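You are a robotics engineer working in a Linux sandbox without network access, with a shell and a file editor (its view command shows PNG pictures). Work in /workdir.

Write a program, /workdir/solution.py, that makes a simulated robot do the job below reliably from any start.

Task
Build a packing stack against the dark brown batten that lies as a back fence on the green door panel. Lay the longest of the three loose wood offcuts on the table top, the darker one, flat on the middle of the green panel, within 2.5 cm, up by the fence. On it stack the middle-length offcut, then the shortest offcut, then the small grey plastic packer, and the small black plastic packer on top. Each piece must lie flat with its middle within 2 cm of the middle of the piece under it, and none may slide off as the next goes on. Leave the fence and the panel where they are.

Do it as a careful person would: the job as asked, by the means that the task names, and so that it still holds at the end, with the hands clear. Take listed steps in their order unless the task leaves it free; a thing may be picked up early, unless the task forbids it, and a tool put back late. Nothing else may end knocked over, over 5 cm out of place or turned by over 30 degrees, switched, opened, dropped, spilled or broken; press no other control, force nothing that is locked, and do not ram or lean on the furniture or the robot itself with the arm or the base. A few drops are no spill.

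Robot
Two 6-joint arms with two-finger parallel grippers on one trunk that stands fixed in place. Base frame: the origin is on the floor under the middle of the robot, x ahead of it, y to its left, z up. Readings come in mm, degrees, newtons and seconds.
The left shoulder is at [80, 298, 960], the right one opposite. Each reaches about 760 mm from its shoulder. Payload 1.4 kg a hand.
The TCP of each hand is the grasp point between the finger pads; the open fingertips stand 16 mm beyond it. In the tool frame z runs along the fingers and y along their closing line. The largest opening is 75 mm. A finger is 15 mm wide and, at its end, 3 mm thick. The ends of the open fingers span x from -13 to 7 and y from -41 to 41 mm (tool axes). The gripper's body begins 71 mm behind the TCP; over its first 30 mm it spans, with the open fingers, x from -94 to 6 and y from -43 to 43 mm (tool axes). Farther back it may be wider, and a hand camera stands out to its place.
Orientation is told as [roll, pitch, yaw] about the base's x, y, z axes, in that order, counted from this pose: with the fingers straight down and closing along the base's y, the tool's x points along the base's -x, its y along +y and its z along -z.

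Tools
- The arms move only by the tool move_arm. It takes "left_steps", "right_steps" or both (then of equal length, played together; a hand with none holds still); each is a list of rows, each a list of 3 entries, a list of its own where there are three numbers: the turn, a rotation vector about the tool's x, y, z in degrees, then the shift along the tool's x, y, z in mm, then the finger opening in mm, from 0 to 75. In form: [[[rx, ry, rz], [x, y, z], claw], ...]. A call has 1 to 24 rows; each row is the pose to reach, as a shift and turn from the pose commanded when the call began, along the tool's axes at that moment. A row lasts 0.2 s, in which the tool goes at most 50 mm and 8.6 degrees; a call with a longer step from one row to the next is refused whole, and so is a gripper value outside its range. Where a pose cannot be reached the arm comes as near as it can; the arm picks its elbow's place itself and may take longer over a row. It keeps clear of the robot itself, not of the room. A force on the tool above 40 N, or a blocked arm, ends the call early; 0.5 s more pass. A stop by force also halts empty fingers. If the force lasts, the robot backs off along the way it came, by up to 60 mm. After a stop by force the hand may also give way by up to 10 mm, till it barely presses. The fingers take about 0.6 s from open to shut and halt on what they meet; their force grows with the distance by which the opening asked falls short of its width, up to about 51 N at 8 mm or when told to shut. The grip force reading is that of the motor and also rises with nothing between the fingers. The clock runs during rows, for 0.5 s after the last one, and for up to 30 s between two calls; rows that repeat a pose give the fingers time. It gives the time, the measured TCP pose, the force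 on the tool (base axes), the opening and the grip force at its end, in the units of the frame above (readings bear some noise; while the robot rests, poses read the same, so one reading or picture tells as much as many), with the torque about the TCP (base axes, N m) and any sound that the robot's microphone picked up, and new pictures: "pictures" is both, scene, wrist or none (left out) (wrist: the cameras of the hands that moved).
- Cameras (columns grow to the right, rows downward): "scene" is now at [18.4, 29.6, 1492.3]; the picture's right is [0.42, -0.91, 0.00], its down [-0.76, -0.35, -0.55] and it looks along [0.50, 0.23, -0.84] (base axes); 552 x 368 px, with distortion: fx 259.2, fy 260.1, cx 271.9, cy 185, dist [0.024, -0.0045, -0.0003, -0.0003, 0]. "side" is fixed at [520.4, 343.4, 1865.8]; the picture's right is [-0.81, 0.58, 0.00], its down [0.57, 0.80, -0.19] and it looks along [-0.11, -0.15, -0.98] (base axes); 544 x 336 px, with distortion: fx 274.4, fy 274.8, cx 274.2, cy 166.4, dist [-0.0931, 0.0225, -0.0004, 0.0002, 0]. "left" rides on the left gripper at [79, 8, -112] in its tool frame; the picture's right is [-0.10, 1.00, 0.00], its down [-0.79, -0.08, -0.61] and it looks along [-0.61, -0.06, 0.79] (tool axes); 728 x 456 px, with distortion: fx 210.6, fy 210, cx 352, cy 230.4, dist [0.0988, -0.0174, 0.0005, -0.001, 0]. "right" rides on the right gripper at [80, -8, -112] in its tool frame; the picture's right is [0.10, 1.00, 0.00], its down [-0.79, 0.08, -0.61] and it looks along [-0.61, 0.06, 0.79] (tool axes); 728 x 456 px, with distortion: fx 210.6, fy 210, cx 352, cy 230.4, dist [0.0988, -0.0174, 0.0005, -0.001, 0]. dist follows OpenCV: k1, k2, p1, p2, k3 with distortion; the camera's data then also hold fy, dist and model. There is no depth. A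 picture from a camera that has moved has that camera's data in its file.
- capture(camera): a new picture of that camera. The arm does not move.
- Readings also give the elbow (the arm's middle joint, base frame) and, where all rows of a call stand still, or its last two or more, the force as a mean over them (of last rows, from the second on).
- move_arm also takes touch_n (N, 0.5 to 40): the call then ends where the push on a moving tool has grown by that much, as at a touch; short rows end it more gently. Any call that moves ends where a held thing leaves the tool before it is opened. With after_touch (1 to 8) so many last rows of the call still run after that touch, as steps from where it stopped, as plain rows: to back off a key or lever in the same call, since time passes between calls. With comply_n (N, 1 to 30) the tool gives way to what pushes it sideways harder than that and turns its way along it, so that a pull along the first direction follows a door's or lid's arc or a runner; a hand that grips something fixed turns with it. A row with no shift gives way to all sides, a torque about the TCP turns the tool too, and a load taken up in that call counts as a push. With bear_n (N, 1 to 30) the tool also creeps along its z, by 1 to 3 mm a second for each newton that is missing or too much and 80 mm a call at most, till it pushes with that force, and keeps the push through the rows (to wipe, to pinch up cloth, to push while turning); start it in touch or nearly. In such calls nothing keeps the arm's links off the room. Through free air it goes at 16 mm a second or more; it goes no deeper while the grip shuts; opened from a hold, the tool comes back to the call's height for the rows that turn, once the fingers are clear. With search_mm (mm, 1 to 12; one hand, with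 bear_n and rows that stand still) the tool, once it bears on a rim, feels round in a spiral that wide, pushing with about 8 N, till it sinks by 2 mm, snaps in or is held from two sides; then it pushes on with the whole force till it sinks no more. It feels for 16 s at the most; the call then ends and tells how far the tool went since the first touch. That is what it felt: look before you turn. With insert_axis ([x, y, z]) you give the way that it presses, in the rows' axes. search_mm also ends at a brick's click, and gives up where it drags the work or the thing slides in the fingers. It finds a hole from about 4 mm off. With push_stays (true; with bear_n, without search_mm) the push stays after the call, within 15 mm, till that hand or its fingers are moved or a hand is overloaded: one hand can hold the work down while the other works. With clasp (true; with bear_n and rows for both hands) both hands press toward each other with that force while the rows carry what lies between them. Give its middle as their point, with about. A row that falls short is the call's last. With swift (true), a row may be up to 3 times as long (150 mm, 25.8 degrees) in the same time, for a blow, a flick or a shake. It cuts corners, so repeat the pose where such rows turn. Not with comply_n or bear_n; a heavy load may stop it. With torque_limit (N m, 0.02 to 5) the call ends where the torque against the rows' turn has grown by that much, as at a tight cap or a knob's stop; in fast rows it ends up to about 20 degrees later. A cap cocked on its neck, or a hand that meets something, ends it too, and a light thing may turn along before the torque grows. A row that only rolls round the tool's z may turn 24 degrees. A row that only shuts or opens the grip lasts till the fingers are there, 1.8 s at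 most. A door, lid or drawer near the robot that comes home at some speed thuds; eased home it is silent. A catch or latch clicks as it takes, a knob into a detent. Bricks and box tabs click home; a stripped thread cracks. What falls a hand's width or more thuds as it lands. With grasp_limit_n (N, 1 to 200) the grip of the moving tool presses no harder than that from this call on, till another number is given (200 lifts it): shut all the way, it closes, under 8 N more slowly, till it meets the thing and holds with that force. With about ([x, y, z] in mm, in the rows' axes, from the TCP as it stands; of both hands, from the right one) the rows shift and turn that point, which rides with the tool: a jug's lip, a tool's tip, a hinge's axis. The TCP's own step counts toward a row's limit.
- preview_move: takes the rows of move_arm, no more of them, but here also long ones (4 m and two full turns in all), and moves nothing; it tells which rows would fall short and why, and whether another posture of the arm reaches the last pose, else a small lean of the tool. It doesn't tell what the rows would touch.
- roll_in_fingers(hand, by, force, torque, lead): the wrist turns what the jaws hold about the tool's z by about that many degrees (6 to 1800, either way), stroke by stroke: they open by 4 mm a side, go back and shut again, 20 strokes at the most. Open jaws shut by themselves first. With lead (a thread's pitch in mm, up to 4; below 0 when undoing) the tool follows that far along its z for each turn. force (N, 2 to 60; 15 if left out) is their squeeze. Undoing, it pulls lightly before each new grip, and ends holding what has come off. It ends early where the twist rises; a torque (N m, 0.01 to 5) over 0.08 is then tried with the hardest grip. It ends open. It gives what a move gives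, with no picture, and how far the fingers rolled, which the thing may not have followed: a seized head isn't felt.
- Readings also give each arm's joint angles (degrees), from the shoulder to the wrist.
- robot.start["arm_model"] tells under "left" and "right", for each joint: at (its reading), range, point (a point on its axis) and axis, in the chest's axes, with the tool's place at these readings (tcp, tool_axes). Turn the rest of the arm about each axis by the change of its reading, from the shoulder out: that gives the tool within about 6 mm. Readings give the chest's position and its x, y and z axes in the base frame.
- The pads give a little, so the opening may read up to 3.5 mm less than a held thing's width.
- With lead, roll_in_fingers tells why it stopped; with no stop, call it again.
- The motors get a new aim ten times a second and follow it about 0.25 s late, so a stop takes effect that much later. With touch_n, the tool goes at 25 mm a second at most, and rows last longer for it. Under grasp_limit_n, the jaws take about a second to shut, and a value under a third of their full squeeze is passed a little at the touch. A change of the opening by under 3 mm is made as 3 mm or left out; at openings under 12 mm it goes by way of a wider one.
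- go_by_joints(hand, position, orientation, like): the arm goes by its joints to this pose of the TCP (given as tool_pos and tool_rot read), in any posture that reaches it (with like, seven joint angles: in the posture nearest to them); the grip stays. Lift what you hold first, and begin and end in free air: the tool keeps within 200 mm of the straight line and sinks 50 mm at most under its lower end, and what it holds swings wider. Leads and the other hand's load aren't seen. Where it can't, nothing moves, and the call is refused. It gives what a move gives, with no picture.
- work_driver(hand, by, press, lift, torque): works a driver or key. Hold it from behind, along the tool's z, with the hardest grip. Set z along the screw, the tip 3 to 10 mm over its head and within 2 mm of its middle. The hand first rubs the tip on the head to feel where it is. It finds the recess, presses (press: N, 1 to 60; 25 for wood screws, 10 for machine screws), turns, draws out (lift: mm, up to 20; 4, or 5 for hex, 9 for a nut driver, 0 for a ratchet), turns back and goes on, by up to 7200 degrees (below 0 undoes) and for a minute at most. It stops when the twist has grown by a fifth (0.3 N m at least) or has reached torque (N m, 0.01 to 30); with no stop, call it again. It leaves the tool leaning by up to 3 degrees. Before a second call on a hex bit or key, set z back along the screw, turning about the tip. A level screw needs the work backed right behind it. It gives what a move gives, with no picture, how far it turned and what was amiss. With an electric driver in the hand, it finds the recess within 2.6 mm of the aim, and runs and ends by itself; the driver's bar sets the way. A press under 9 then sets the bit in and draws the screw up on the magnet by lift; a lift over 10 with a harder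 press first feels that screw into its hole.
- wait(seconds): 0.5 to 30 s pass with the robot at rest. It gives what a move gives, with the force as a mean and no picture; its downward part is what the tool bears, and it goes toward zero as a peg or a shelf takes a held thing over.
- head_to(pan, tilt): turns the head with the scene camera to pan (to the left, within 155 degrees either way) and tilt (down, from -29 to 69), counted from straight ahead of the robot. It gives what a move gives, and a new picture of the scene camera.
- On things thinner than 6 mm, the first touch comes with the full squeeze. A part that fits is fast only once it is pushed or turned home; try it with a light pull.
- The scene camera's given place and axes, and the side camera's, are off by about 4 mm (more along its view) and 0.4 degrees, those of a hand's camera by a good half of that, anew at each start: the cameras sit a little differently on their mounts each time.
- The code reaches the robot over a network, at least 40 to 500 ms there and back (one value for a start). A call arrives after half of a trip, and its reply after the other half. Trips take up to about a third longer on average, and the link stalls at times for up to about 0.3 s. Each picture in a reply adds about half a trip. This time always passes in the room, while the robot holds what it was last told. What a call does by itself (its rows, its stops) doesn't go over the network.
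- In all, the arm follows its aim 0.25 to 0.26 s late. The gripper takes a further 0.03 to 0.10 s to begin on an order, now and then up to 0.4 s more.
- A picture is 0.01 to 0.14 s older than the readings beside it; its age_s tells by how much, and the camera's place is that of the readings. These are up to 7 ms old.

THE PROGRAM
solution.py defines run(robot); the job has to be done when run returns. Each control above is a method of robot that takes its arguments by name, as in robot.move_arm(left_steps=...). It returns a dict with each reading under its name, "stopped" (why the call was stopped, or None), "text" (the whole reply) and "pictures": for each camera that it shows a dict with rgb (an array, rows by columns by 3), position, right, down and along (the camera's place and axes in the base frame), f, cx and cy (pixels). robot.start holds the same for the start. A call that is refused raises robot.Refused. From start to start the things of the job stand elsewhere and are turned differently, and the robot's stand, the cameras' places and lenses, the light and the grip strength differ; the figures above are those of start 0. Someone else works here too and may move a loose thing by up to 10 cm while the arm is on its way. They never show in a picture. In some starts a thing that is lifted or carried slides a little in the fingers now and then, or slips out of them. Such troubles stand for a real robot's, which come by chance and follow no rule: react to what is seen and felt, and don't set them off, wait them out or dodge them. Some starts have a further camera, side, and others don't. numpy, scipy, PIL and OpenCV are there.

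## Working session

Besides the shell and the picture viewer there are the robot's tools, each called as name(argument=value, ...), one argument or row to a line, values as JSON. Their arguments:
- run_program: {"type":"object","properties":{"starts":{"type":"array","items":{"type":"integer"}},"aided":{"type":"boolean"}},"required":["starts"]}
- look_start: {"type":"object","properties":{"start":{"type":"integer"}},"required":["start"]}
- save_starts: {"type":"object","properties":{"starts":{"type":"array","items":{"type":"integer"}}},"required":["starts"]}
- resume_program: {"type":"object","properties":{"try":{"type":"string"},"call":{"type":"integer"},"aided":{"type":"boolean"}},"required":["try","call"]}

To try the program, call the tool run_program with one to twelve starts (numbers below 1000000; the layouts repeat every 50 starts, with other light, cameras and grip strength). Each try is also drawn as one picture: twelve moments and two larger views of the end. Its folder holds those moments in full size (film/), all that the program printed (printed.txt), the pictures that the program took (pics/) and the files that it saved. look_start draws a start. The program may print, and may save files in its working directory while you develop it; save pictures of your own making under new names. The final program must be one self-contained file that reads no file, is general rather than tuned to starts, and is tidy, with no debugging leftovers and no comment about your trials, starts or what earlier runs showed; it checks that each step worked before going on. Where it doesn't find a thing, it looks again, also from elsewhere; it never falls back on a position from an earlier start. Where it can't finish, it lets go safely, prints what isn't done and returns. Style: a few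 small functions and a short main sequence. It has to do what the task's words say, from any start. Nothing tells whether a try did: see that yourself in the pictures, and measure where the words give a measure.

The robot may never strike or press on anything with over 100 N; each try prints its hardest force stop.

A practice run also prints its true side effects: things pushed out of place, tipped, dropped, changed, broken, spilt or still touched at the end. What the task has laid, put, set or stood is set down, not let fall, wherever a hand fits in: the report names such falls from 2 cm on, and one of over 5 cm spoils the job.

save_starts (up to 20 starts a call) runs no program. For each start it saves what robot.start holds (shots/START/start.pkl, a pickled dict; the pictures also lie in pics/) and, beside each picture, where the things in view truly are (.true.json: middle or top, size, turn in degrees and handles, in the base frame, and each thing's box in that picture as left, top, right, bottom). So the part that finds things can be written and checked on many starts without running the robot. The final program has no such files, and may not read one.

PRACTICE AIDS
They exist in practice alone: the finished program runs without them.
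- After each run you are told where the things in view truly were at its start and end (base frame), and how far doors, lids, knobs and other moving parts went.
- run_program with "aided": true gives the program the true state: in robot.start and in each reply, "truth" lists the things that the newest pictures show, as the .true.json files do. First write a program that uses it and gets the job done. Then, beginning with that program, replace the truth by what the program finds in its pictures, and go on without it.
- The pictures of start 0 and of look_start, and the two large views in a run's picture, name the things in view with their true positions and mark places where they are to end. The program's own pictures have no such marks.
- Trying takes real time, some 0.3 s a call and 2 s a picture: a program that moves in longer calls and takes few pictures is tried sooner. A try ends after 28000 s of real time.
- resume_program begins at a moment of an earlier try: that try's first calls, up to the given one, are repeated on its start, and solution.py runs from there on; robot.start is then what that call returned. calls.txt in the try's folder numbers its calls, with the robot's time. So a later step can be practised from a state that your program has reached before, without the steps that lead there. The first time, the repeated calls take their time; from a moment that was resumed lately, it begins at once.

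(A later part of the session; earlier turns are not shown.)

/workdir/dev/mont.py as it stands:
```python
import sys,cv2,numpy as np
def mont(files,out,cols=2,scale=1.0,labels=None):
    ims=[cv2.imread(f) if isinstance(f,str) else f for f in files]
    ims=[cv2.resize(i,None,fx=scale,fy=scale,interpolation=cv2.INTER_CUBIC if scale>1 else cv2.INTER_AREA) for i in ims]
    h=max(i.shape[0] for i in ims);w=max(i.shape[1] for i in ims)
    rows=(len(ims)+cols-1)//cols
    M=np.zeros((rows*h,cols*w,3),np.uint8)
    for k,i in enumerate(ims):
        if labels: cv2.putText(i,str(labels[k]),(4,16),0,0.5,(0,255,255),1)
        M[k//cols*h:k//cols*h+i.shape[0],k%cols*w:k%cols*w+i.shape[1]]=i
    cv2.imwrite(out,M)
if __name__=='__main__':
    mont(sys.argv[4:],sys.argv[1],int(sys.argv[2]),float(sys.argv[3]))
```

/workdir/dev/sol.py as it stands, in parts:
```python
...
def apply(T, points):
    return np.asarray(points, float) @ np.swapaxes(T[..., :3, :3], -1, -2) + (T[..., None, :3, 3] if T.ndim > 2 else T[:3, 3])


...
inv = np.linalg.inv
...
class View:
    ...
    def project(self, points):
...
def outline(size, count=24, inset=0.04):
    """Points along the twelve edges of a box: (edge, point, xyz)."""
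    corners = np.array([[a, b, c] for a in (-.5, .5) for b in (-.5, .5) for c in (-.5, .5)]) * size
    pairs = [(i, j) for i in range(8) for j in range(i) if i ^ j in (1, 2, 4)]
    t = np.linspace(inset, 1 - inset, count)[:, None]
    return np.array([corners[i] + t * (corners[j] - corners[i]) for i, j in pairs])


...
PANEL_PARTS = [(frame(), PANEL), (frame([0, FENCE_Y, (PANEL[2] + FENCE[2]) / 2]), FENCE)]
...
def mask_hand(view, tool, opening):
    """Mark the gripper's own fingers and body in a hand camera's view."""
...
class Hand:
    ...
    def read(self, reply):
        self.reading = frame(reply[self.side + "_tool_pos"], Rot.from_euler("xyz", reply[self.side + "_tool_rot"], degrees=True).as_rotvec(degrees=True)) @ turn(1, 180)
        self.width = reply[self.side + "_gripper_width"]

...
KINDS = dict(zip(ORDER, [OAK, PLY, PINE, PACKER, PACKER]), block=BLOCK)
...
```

```bash
cd /workdir && grep -v settle runs/009_start8/notes.txt | cut -c1-170 | head -100; tail -1 runs/009_start8/notes.txt
```

```text
[9 20] mount [ 1.7  0.4 -1.2]
[9 20] look left 0.66 [ 300.1  264.4 1075.6] [ 2.9 -3.6 -0.5] [ 2.9 -3.6 -0.5] 1.70
[9 20] look left 0.66 [ 472.8  259.3 1050.9] [-0.2 -1.5 -0.3] [ 2.7 -5.1 -0.9] 1.52
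[15 38] mount [ 0.4 -0.3 -2.8]
[15 38] look right 0.64 [ 303.3 -264.4 1073.3] [ 5.7 -3.1  1.7] [ 5.7 -3.1  1.7] 0.72
[15 38] look right 0.63 [ 474.8 -264.7 1053.2] [ 0.9 -0.2  0.6] [ 6.5 -3.3  2.2] 0.66
[18 51] find_all grey packer [ 729.5 -406.6  805. ] 90.98 2.02
[18 51] find_all black packer [ 520.  -463.9  805. ] 89.99 1.82
[18 51] find_all short offcut [ 301.5 -303.3  809.5] 90.08 1.88
[18 51] find_all block [ 407.6 -561.5  815. ] 21.93 1.18
[18 51] find_all long offcut [348.7 298.9 809.5] 90.12 1.18
[18 51] find_all middle offcut [442.6 206.6 809.5] 90.11 1.51
[18 51] shades [-0.63, -0.66]
[18 51] panel [402.6 -58.9 808. ] 79.98 bench [ 289.4 -630.7] [939.4 619.3]
[18 51] moves long offcut [(1.5, 'left', False), (5.2, 'right', False)]
[18 51] aim 0.00 [348.7 294.  819.8] 70.00
[21 89] look left 0.72 [351.5 295.1 886.3] [ 0.3 -6.7  2.1] [ 5.4 -4.2  1.1] 1.87
[21 89] spot long offcut [ 0.1 -2.4  0. ] 90.42 [1.32, 0.87, 0.62]
[21 89] aim 0.00 [348.9 291.6 819.8] 70.00
[24 93] look left 0.72 [348.  291.2 858.6] [-0.  -1.4 -0.1] [ 5.4 -5.6  0.8] 1.75
[24 93] spot long offcut [-0.4 -1.   0. ] 90.93 [1.3, 0.86, 0.79]
[24 93] aim 0.00 [348.5 290.6 819.8] 70.00
[31 102] look left 0.60 [348.9 290.6 818.4] [-0.   1.9  0. ] [ 5.5 -3.7  0.8] 1.76
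[31 102] spot long offcut [-0.  -2.6  0. ] 90.21 [1.51, 1.37, 0.55]
[32 104] grasp at [-0.3  0.5 -1. ] 0.05
[33 106] width 41.30
[35 108] look left 0.77 [344.4 291.7 845.9] [0. 0. 0.] [ 5.5 -3.7  0.7] 1.76
[35 108] load [-0.5  0.6 -0.7] [ 4.4 -0.9 -0.1] [1.41, 1.36] at [344.1 293.2 836. ]
[35 108] destination [398.7 -58.2 825.5] -100.02 True
[35 108] aim 1.00 [399.5 -57.  835.4] 46.00
[38 119] look left 0.81 [403.4 -56.9 872.2] [10.2 -7.1 -1.7] [ 5.6 -2.5 -0.4] 1.87
[38 119] load [-1.2 -0.6  4.1] [-3.5  1.9 -0.1] [0.81, 0.7] at [412.5 -64.  864.7]
[38 119] aim 1.00 [399.6 -57.9 831.4] 46.00
[43 125] look left 0.82 [398.3 -57.4 845.8] [-2.   1.9 -0.1] [ 3.6 -0.7 -0.1] 1.89
[43 125] load [ 1.6  0.5 -2.6] [ 1.  -1.4 -0.4] [0.81, 0.72] at [395.6 -57.3 837.2]
[43 125] aim 1.00 [399.5 -56.5 834. ] 46.00
[48 132] release at [ 1.2 -1.8  2.1] 0.61
[51 136] look left 0.78 [400.5 -57.  892.9] [ 0. -2.  0.] [ 3.6 -2.6 -0.1] 1.90
[51 136] spot long offcut [-5.1 -5.2  0. ] -98.25 [1.21]
[51 136] MISFIT long offcut 7.96 0.00 [394.9 -65.2 825.5]
[51 136] moves middle offcut [(1.1, 'left', False), (4.5, 'right', False)]
[51 136] aim 0.00 [442.6 203.  820.5] 70.00
[54 148] look left 0.64 [441.1 201.1 878.4] [ 9.7 -6.1  1.1] [ 5.8 -4.1  0.8] 1.44
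[54 148] spot middle offcut [ 0.8 -0.3  0. ] 89.87 [1.5, 1.35, 0.6]
[54 148] aim 0.00 [443.4 202.7 820.5] 70.00
[58 154] look left 0.74 [442.8 203.  862.7] [0. 0. 0.] [ 5.8 -4.1  0.8] 1.44
[58 154] spot middle offcut [-0.1  0.2  0. ] 90.21 [1.13, 1.33, 0.79]
[58 154] aim 0.00 [443.3 202.9 820.5] 70.00
[62 159] look left 0.75 [443.8 202.3 820.5] [0.3 0.6 0.6] [ 6.1 -3.4  1.4] 1.65
[62 159] spot middle offcut [-0.2 -0.2  0. ] 90.25 [1.36, 0.8, 0.5]
[62 159] grasp at [0.7 0.1 0.6] 0.09
[63 163] width 41.20
[65 165] look left 0.71 [439.1 204.7 843.4] [0. 0. 0.] [ 6.2 -3.4  1.2] 1.65
[65 165] load [ 0.7  0.1 -0.1] [ 1.7 -0.   0.2] [0.97, 0.68] at [438.6 207.9 832.4]
[65 165] destination [394.9 -65.2 844.5] -98.25 True
[65 165] aim 1.28 [394.9 -62.  856.6] 46.00
[68 176] look left 0.82 [396.3 -59.6 891.9] [10.8 -6.4 -1.1] [ 5.2 -2.2  0.1] 1.91
[68 176] load [ 0.  -0.1  0.9] [-2.9  0.3  0.2] [0.98, 0.98] at [407.1 -69.2 880.7]
[68 176] aim 1.00 [395.  -61.9 854.6] 46.00
[72 181] look left 0.87 [395.2 -62.  868.7] [-1.4  0.3  0.4] [ 3.7 -2.1  0.5] 1.77
[72 181] load [-0.1 -0.8 -0.8] [-1.5  0.3 -0.6] [0.88, 1.14] at [392.7 -64.8 858.2]
[72 181] aim 0.20 [395.5 -62.  855.4] 51.00
[76 187] release at [-0.6  1.   3. ] 0.15
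[79 192] look left 0.76 [396.4 -60.1 927.8] [ 2.1 -0.7 -0.2] [ 5.8 -2.7  0.4] 1.53
[79 192] spot middle offcut [3.8 0.6 0. ] -97.56 [1.74]
[79 192] MISFIT middle offcut 3.66 0.00 [398.2 -63.5 844.5]
[79 192] moves short offcut [(11.3, 'left', False), (0.0, 'right', False)]
[82 202] aim 0.00 [ 301.5 -305.3  821. ] 70.00
[84 208] look right 0.71 [ 300.2 -306.9  887. ] [  3.9 -12.5  -0.1] [ 7.3 -5.6 -0.3] 1.21
[84 208] spot short offcut [ 1.2 -0.8  0. ] 90.19 [1.89, 1.74, 0.72]
[84 208] aim 0.00 [ 302.7 -306.1  821. ] 70.00
[87 212] look right 0.76 [ 302.  -305.3  860.7] [ 0. -0.  0.] [ 7.4 -5.5 -0.5] 1.21
[87 212] spot short offcut [-0.1  0.5  0. ] 90.22 [1.83, 1.68, 0.83]
[87 212] aim 0.00 [ 302.5 -305.7  821. ] 70.00
[91 218] look right 0.78 [ 301.5 -305.6  821. ] [-0.   1.8  0. ] [ 7.3 -3.7 -0.5] 1.20
[91 218] spot short offcut [0.3 1.  0. ] 89.58 [1.26, 0.84, 0.47]
[92 220] grasp at [ 0.4 -0.3 -0. ] 0.37
[93 222] width 41.00
[95 224] look right 0.79 [ 298.  -305.9  848.2] [ 0.  -1.6 -0.2] [ 7.4 -5.3 -0.8] 1.23
[95 224] load [-0.2 -0.2  0.2] [ 1.1 -0.1  0.5] [0.98, 0.98] at [ 298.1 -304.6  837.2]
[95 224] destination [398.2 -63.5 863.5] 82.44 True
[95 224] aim 0.00 [397.3 -66.4 874.3] 58.00
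[97 230] look right 0.62 [395.8 -67.1 908.2] [-0.4  1.1 -0.6] [ 6.2 -5.1 -1.2] 0.75
[97 230] load [-0.9 -0.7  2.9] [ 1.2 -4.9 -0.9] [1.0, 1.13] at [396.7 -64.1 899.7]
[97 230] aim 0.00 [396.7 -64.8 871.6] 58.00
[100 233] look right 0.66 [395.3 -64.8 884.8] [ 0.2  0.4 -0.5] [ 6.4 -4.8 -1.1] 0.83
[100 233] load [-0. -0.  1.] [-1.4 -0.  -0.1] [1.14, 1.13] at [397.  -63.2 877.2]
[100 233] aim 0.00 [396.8 -64.8 870.6] 58.00
[107 243] release at [1.3 0.3 4.4] 0.09
[110 247] look right 0.70 [394.9 -68.5 910.5] [0. 0. 0.] [ 6.4 -4.7 -1.3] 0.83
[110 247] spot short offcut [-2.9 -0.2  0. ] 83.65 [1.89]
[110 247] MISFIT short offcut 1.65 0.00 [396.5 -63.5 863.5]
[110 247] moves grey packer [(inf, 'left', False), (0.1, 'right', False)]
[110 247] aim 0.10 [ 520.  -465.9  818. ] 64.00
[112 253] look right 0.57 [ 518.6 -464.7  876.1] [ 3.5 -2.8  1.7] [10.4 -6.7 -0. ] 1.05
[112 253] spot grey packer [ 0.4 -0.2  0. ] 90.41 [1.61, 1.46, 0.44]
[112 253] aim 0.08 [ 520.4 -466.1  818. ] 64.00
[117 259] look right 0.71 [ 519.7 -466.1  848. ] [-0.3 -0.6 -0.7] [10.2 -7.2 -0.9] 1.05
[117 259] spot grey packer [-0.   0.1  0. ] 90.09 [1.7, 1.55, 1.47]
[117 259] aim 0.05 [ 520.4 -466.   818. ] 64.00
[320 704] real time 1188.65
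```

```bash
cd /workdir && grep -v -e settle -e ' aim ' runs/009_start8/notes.txt | cut -c1-150 | sed -n 84,112p; cat > dev/snap.py <<'E'
import sys,pickle,glob,sol
from sol import *
from mont import mont
def load(run): return pickle.load(open(glob.glob(f'/workdir/runs/{run}*/snap.pkl')[0],'rb'))
def view(s):
    v=View(dict(position=s['T'][:3,3],right=s['T'][:3,0],down=s['T'][:3,1],along=s['T'][:3,2],f=s['f'][0],fy=s['f'][1],cx=s['c'][0],cy=s['c'][1],dist=s['dist'],rgb=cv2.imdecode(s['png'],1)))
    v.wood=s['wood']; mask_hand(v,s['pose'],s['width']); return v
def draw(im,v,T,size,col):
    for e in apply(T,outline(size,12,0)):
        uv=v.project(e); uv=uv[uv[:,0]!=-99]
        if len(uv)>1: cv2.polylines(im,[np.int32(uv*16)],False,col,1,cv2.LINE_AA,4)
def show(run,calls,out='/workdir/v/a.png',cols=3,scale=.85,over=True):
    S=load(run); ims=[]
    for c in calls:
        i=min(range(len(S)),key=lambda i:abs(S[i]['call']-c)); s=S[i]; v=view(s); im=v.rgb[...,::-1].copy()
        if over:
            for P,sz in PANEL_PARTS: draw(im,v,s['panel']@P,sz,(0,255,255))
            for n,T in s['pieces'].items():
                if s['held'] and s['held'][0]==n: T=s['pose']@inv(s['held'][1])
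                draw(im,v,T,KINDS[n].size,(255,0,255))
        ims.append(im)
    mont(ims,out,cols,scale,calls)
def truth(run):
    last={}
    for s in load(run):
        out='';k=0
        for t in s['truth'] or []:
            if 'size' in t and not any(w in t['name'] for w in('pot','tin ')):
                n=t['name'][:3]
                val=(*[int(c) for c in t['centre']],int(t['yaw']),int(t['tilt']))
                if val not in last.setdefault(n,set()): out+=' %s%s'%(n,list(val))
                last[n].add(val)
        if out: print(s['call'],out.replace(', ',','))
if __name__=='__main__':
    if len(sys.argv)==2: truth(sys.argv[1])
    else: show(sys.argv[1],[int(a) for a in sys.argv[2:]])
E
cd dev; python3 snap.py 009_start8
```

```text
[131 277] look right 0.76 [ 513.1 -464.4  837.6] [ 0. -0.  0.] [10.2 -7.2 -1.1] 1.05
[131 277] load [-0.1  1.5  0.3] [-0.9 -0.4  0.1] [1.22, 1.22] at [ 513.4 -463.6  827. ]
[131 277] destination [396.5 -63.5 878. ] 83.65 True
[134 287] look right 0.75 [395.9 -66.4 919.2] [-3.2  3.7 -0.5] [ 6.1 -4.6 -1.4] 0.91
[134 287] load [-0.1  0.3  0. ] [ 0.4 -0.3  0.4] [1.21, 1.22] at [392.7 -62.5 908.1]
[136 290] look right 0.76 [394.7 -62.6 901.5] [-1.4  1.3  0.6] [ 4.7 -3.3 -0.9] 0.71
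[136 290] load [-0.2 -0.   1.6] [ 0.8  2.6 -0.2] [1.27, 1.27] at [393.4 -61.1 893.1]
[141 297] release at [2.5 2.  4.1] 0.87
[144 301] look right 0.62 [397.5 -61.9 958.2] [ 1.9  0.1 -0. ] [ 6.6 -3.1 -0.9] 0.75
[144 301] spot grey packer [-3.2  0.3  0. ] 84.23 [1.27]
[144 301] MISFIT grey packer 2.44 0.00 [395.9 -61.1 878. ]
[144 301] moves black packer [(inf, 'left', False), (inf, 'right', False), (inf, 'left', True), (7.0, 'right', True)]
[147 312] look right 0.59 [ 722.1 -404.4  877.2] [15.  -6.5  5.9] [11.1 -3.4  0.5] 0.91
[147 312] spot black packer [ 0.1 -1.3  0. ] 90.63 [1.86, 1.71, 0.73]
[153 319] look right 0.58 [ 719.3 -407.   850.4] [-0.2 -1.9  0.2] [10.8 -5.6  0.5] 0.68
[153 319] spot black packer [0.6 0.3 0. ] 90.73 [1.86, 1.71, 0.77]
[159 328] pressed [ 3.9 -1.  -3.2] way [-180.7    1.     0. ]
[162 335] look right 0.65 [ 548.6 -402.7  873.4] [-2.9  0.5  1.2] [ 7.9 -5.   1.7] 0.88
[162 335] spot black packer [114.5  -9.1   0. ] 169.35 [0.23, 0.24, 0.09]
[162 335] TROUBLE the black packer is not where it was
[170 354] look left 0.61 [ 301.4  263.9 1074.7] [ 0.3 -9.9 -1.3] [ 2.2 -3.8 -0.9] 1.67
[170 354] look left 0.72 [ 470.4  254.  1049.1] [ 0.1 -0.6  0.5] [ 2.2 -4.4 -0.4] 1.52
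[176 372] look right 0.63 [ 304.1 -262.4 1073.8] [ -0.2 -11.1   5.1] [ 4.9 -3.6  2.1] 0.81
[176 372] look right 0.73 [ 468.7 -273.8 1057. ] [1.7 0.9 1. ] [ 6.5 -2.8  3.1] 0.58
[179 385] find_all black packer [ 726.4 -405.9  805. ] 90.50 2.09
[179 385] find_all block [ 407.9 -562.5  815. ] 20.77 1.20
[179 385] panel [402.2 -58.9 808. ] 80.02 bench [ 289.4 -630.7] [939.4 619.3]
[179 385] moves black packer [(inf, 'left', False), (inf, 'right', False), (inf, 'left', True), (7.2, 'right', True)]
[182 404] look right 0.66 [ 715.4 -401.3  874.1] [  8.4 -11.7  -1.5] [11.2 -4.9  0.8] 0.41
9  oak[344,304,809,-90,0] sma[396,-55,808,80,0] ply[438,211,809,-90,0] pin[296,-298,809,-90,0] pac[511,-457,805,-90,0] pac[719,-402,805,-90,0] old[336,-44,833,80,0]
15  san[400,-553,815,-160,0]
35  oak[340,304,837,-90,1]
38  oak[406,-66,861,80,4]
43  oak[390,-60,835,80,2]
51  oak[390,-60,825,81,0]
65  ply[434,212,833,-90,1]
68  ply[401,-64,879,82,1]
72  ply[388,-61,857,81,1]
79  ply[391,-59,844,82,0]
95  pin[292,-299,837,-90,1]
97  pin[391,-58,895,-97,0]
100  pin[391,-58,871,-97,5]
110  ply[391,-58,844,82,0] pin[392,-57,863,-97,0] old[335,-44,833,80,0]
131  pac[504,-456,827,-90,1]
134  pac[388,-58,907,-96,2]
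136  pac[389,-56,890,-96,1]
144  pin[392,-58,863,-97,0] pac[393,-58,878,-96,0]
147  san[916,-750,1000,-90,90]
162  pac[716,-401,805,-90,0]
196  pac[715,-401,805,-91,0]
228  pac[713,-400,805,-91,0]
262  pac[602,-374,805,-95,0]
279  pac[560,-373,805,-96,0]
301  pac[559,-373,836,-96,1]
304  pac[384,-55,915,-96,2]
307  pac[388,-56,900,-96,1]
317  ply[378,-62,852,82,24] pin[424,-70,839,-102,61] pac[502,-62,819,-56,6] pac[524,-67,805,-100,0]
```

```bash
cd /workdir && awk -F'[][ ]' '$2>=304 && $2<=320' runs/009_start8/notes.txt | cut -c1-150; awk -F'[][ ]' '$2>=153 && $2<=161' runs/009_start8/notes.txt | cut -c1-150; cd dev; python3 snap.py 009_start8 153 162 304 307 317 144
```

```text
[304 676] look right 0.74 [394.5 -61.7 928.3] [-5.5  2.2 -0.7] [ 5.8 -3.7 -1.3] 0.81
[304 676] load [-0.5 -0.1  0.8] [0.  0.3 0.1] [0.88, 0.9] at [389.4 -59.3 916.9]
[304 676] aim 0.00 [395.5 -61.6 898.7] 52.00
[304 676] settle [-6.4  2.2 14.9] 1.58 lead [ 1.  -0.4  6.1]
[305 679] settle [1.3 0.3 0.9] 0.57 lead [-0.3 -0.8  5.3]
[306 680] settle [-0.7  0.3 -1. ] 0.26 lead [ 0.4 -1.1  6.3]
[307 680] look right 0.75 [393.8 -61.9 911.6] [-0.7  0.4  0. ] [ 5.1 -3.3 -1.3] 0.88
[307 680] load [-9.1 -1.7  8.4] [-0.7 -1.4 -0.4] [1.26, 1.42] at [394.4 -70.3 909.3]
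[307 680] aim 0.00 [394.7 -52.3 890.1] 52.00
[307 680] settle [-1.6 -9.2 16.4] 1.47 lead [ 1.4 -0.6  6.4]
[308 682] settle [ 1.3 -4.4  7. ] 0.90 lead [ 0.2  4.  -0.6]
[309 684] settle [0.9 0.6 5. ] 0.71 lead [-0.7  3.4 -5.6]
[310 685] settle [1.  1.5 4.8] 0.66 lead [ -1.8   1.8 -10.4]
[311 686] settle [1.4 1.9 4.3] 0.67 lead [ -3.3  -0.1 -14.7]
[312 687] settle [ 1.4  2.  10. ] 0.88 lead [ -4.9  -2.1 -18.6]
[313 688] settle [1.5 1.8 9.2] 1.22 lead [ -6.7  -4.1 -27.7]
[314 690] release at [2.5 0.8 7.5] 1.08
[317 694] look right 0.60 [411.5 -52.7 950.7] [0. 0. 0.] [ 5.2 -3.3 -1. ] 0.88
[317 694] spot black packer [-5.1 16.9  0. ] 81.67 [0.22]
[317 694] TROUBLE the black packer is not where it was
[320 704] real time 1188.65
[153 319] look right 0.58 [ 719.3 -407.   850.4] [-0.2 -1.9  0.2] [10.8 -5.6  0.5] 0.68
[153 319] spot black packer [0.6 0.3 0. ] 90.73 [1.86, 1.71, 0.77]
[153 319] aim 0.00 [ 720.4 -405.   825. ] 0.00
[153 319] settle [-1.3 -3.8 17.6] 0.46 lead [1.5 2.8 1.3]
[154 322] settle [ 2.8 -0.8 12.2] 1.09 lead [ -1.3   3.6 -10.9]
[155 323] settle [-0.5  0.4 -3. ] 0.42 lead [-0.9  3.2 -7.8]
[156 324] settle [-0.6  0.8 -3.3] 0.47 lead [-0.2  2.5 -4.5]
[157 326] settle [-0.   0.5 -2.7] 0.14 lead [-0.2  1.9 -1.7]
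[159 328] pressed [ 3.9 -1.  -3.2] way [-180.7    1.     0. ]
```

View /workdir/v/a.png

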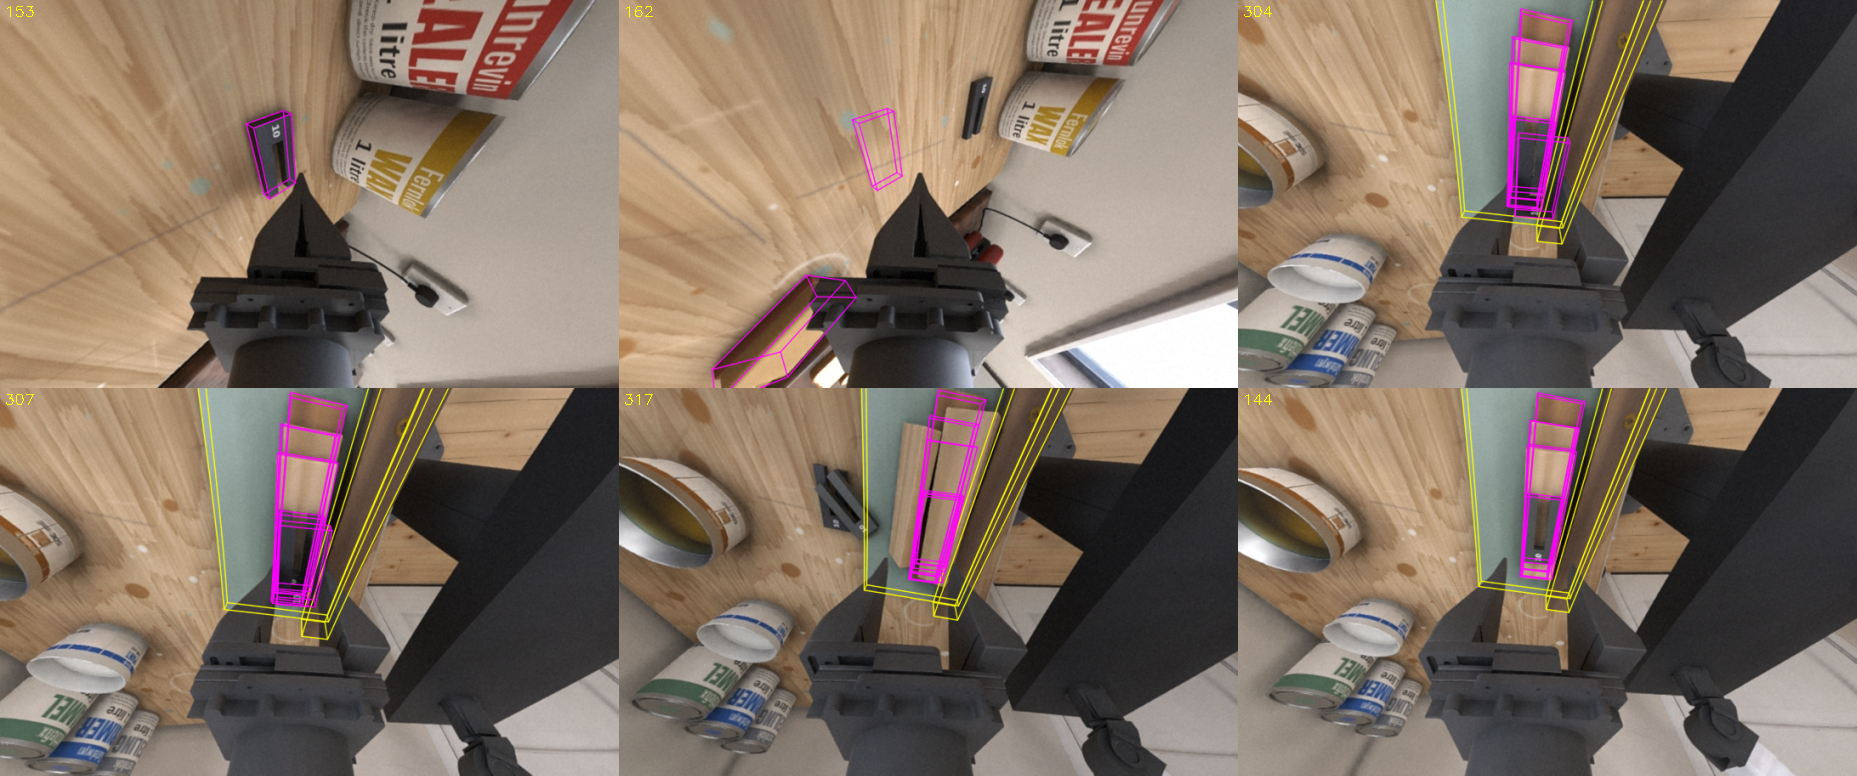

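```bash
cd /workdir && grep -e pressed -e 'spot black' runs/009_start8/notes.txt | cut -c1-120 | head -20; python3 - <<'E'
import pickle,re
st,L=pickle.load(open('runs/009_start8/log.pkl','rb'))
for m in re.findall(r'\[(\d+) \d+\] pressed',open('runs/009_start8/notes.txt').read()):
    c=int(m)
    print(c,[(L[i][2]['right_tool_pos'],L[i][2]['right_force']) for i in range(c-2,c+1)], L[c][2]['right_tool_rot'])
E
```

```text
[147 312] spot black packer [ 0.1 -1.3  0. ] 90.63 [1.86, 1.71, 0.73]
[153 319] spot black packer [0.6 0.3 0. ] 90.73 [1.86, 1.71, 0.77]
[159 328] pressed [ 3.9 -1.  -3.2] way [-180.7    1.     0. ]
[162 335] spot black packer [114.5  -9.1   0. ] 169.35 [0.23, 0.24, 0.09]
[182 404] spot black packer [ 0.2 -2.1  0. ] 90.10 [1.76, 1.6, 1.04]
[188 411] spot black packer [-0.5  0.4  0. ] 90.12 [1.46, 0.9, 0.8]
[193 419] pressed [ 4.9 -0.4 -3.6] way [-173.5   48.3    0. ]
[196 425] spot black packer [122.1 -26.4   0. ] -3.01 [0.23, 0.44, 0.43]
[216 494] spot black packer [ 0.4 -0.9  0. ] 89.70 [1.89, 1.73, 0.83]
[222 502] spot black packer [-0.1 -0.6  0. ] 89.90 [1.58, 1.43, 0.81]
[225 508] pressed [ 4.8  0.1 -4.2] way [-174.2   48.1    0. ]
[228 514] spot black packer [118.6 -56.1   0. ] 178.04 [0.26, 0.43, 0.42]
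[249 584] spot black packer [-0.  -0.9  0. ] 89.61 [2.07, 1.93, 0.63]
[255 591] spot black packer [ 0.2 -0.6  0. ] 89.99 [1.67, 1.51, 0.73]
[259 597] pressed [ 7.1 -2.1 -3.9] way [-174.    48.1    0. ]
[262 604] spot black packer [ 55.7 -17.6   0. ] 85.00 [0.42, 1.7, 1.0]
[264 610] spot black packer [-0.1  0.3  0. ] 84.85 [1.72, 1.57, 0.69]
[270 618] spot black packer [ 0.  -0.1  0. ] 84.95 [1.48, 1.33, 0.59]
[276 626] pressed [ 6.7 -0.7 -3.5] way [-59.9  -0.2   0. ]
[279 630] spot black packer [0.7 2.5 0. ] 83.75 [1.66, 1.51, 0.52]
159 [([709.6, -398.9, 830.1], [0.2, 0.1, -0.6]), ([713.4, -400.5, 821.1], [0.7, -0.8, 2.0]), ([537.9, -397.1, 809.6], [5.0, -0.4, -1.8])] [44.4, -0.6, -99.8]
193 [([706.2, -400.1, 833.8], [1.7, -0.8, 1.4]), ([710.5, -400.7, 821.6], [2.2, 0.5, 1.4]), ([541.8, -353.0, 810.2], [5.2, -1.1, -0.9])] [-44.8, -0.1, 80.7]
225 [([705.5, -398.6, 833.3], [-3.8, 1.2, 1.5]), ([710.4, -399.4, 821.0], [2.9, -0.8, 1.7]), ([542.3, -351.4, 809.5], [4.4, -0.8, -0.8])] [44.6, 0.2, -99.7]
259 [([702.3, -400.6, 829.1], [-4.8, 2.2, 2.2]), ([709.4, -402.1, 817.5], [-6.6, 2.0, 3.7]), ([534.3, -354.9, 806.5], [3.1, -0.9, -2.3])] [56.9, -0.2, -99.5]
276 [([594.7, -372.6, 832.1], [1.7, -0.3, -0.7]), ([601.5, -373.9, 820.9], [-3.6, 0.0, 2.2]), ([552.5, -375.5, 820.2], [4.4, -0.4, 0.3])] [38.4, -0.4, -98.8]
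```

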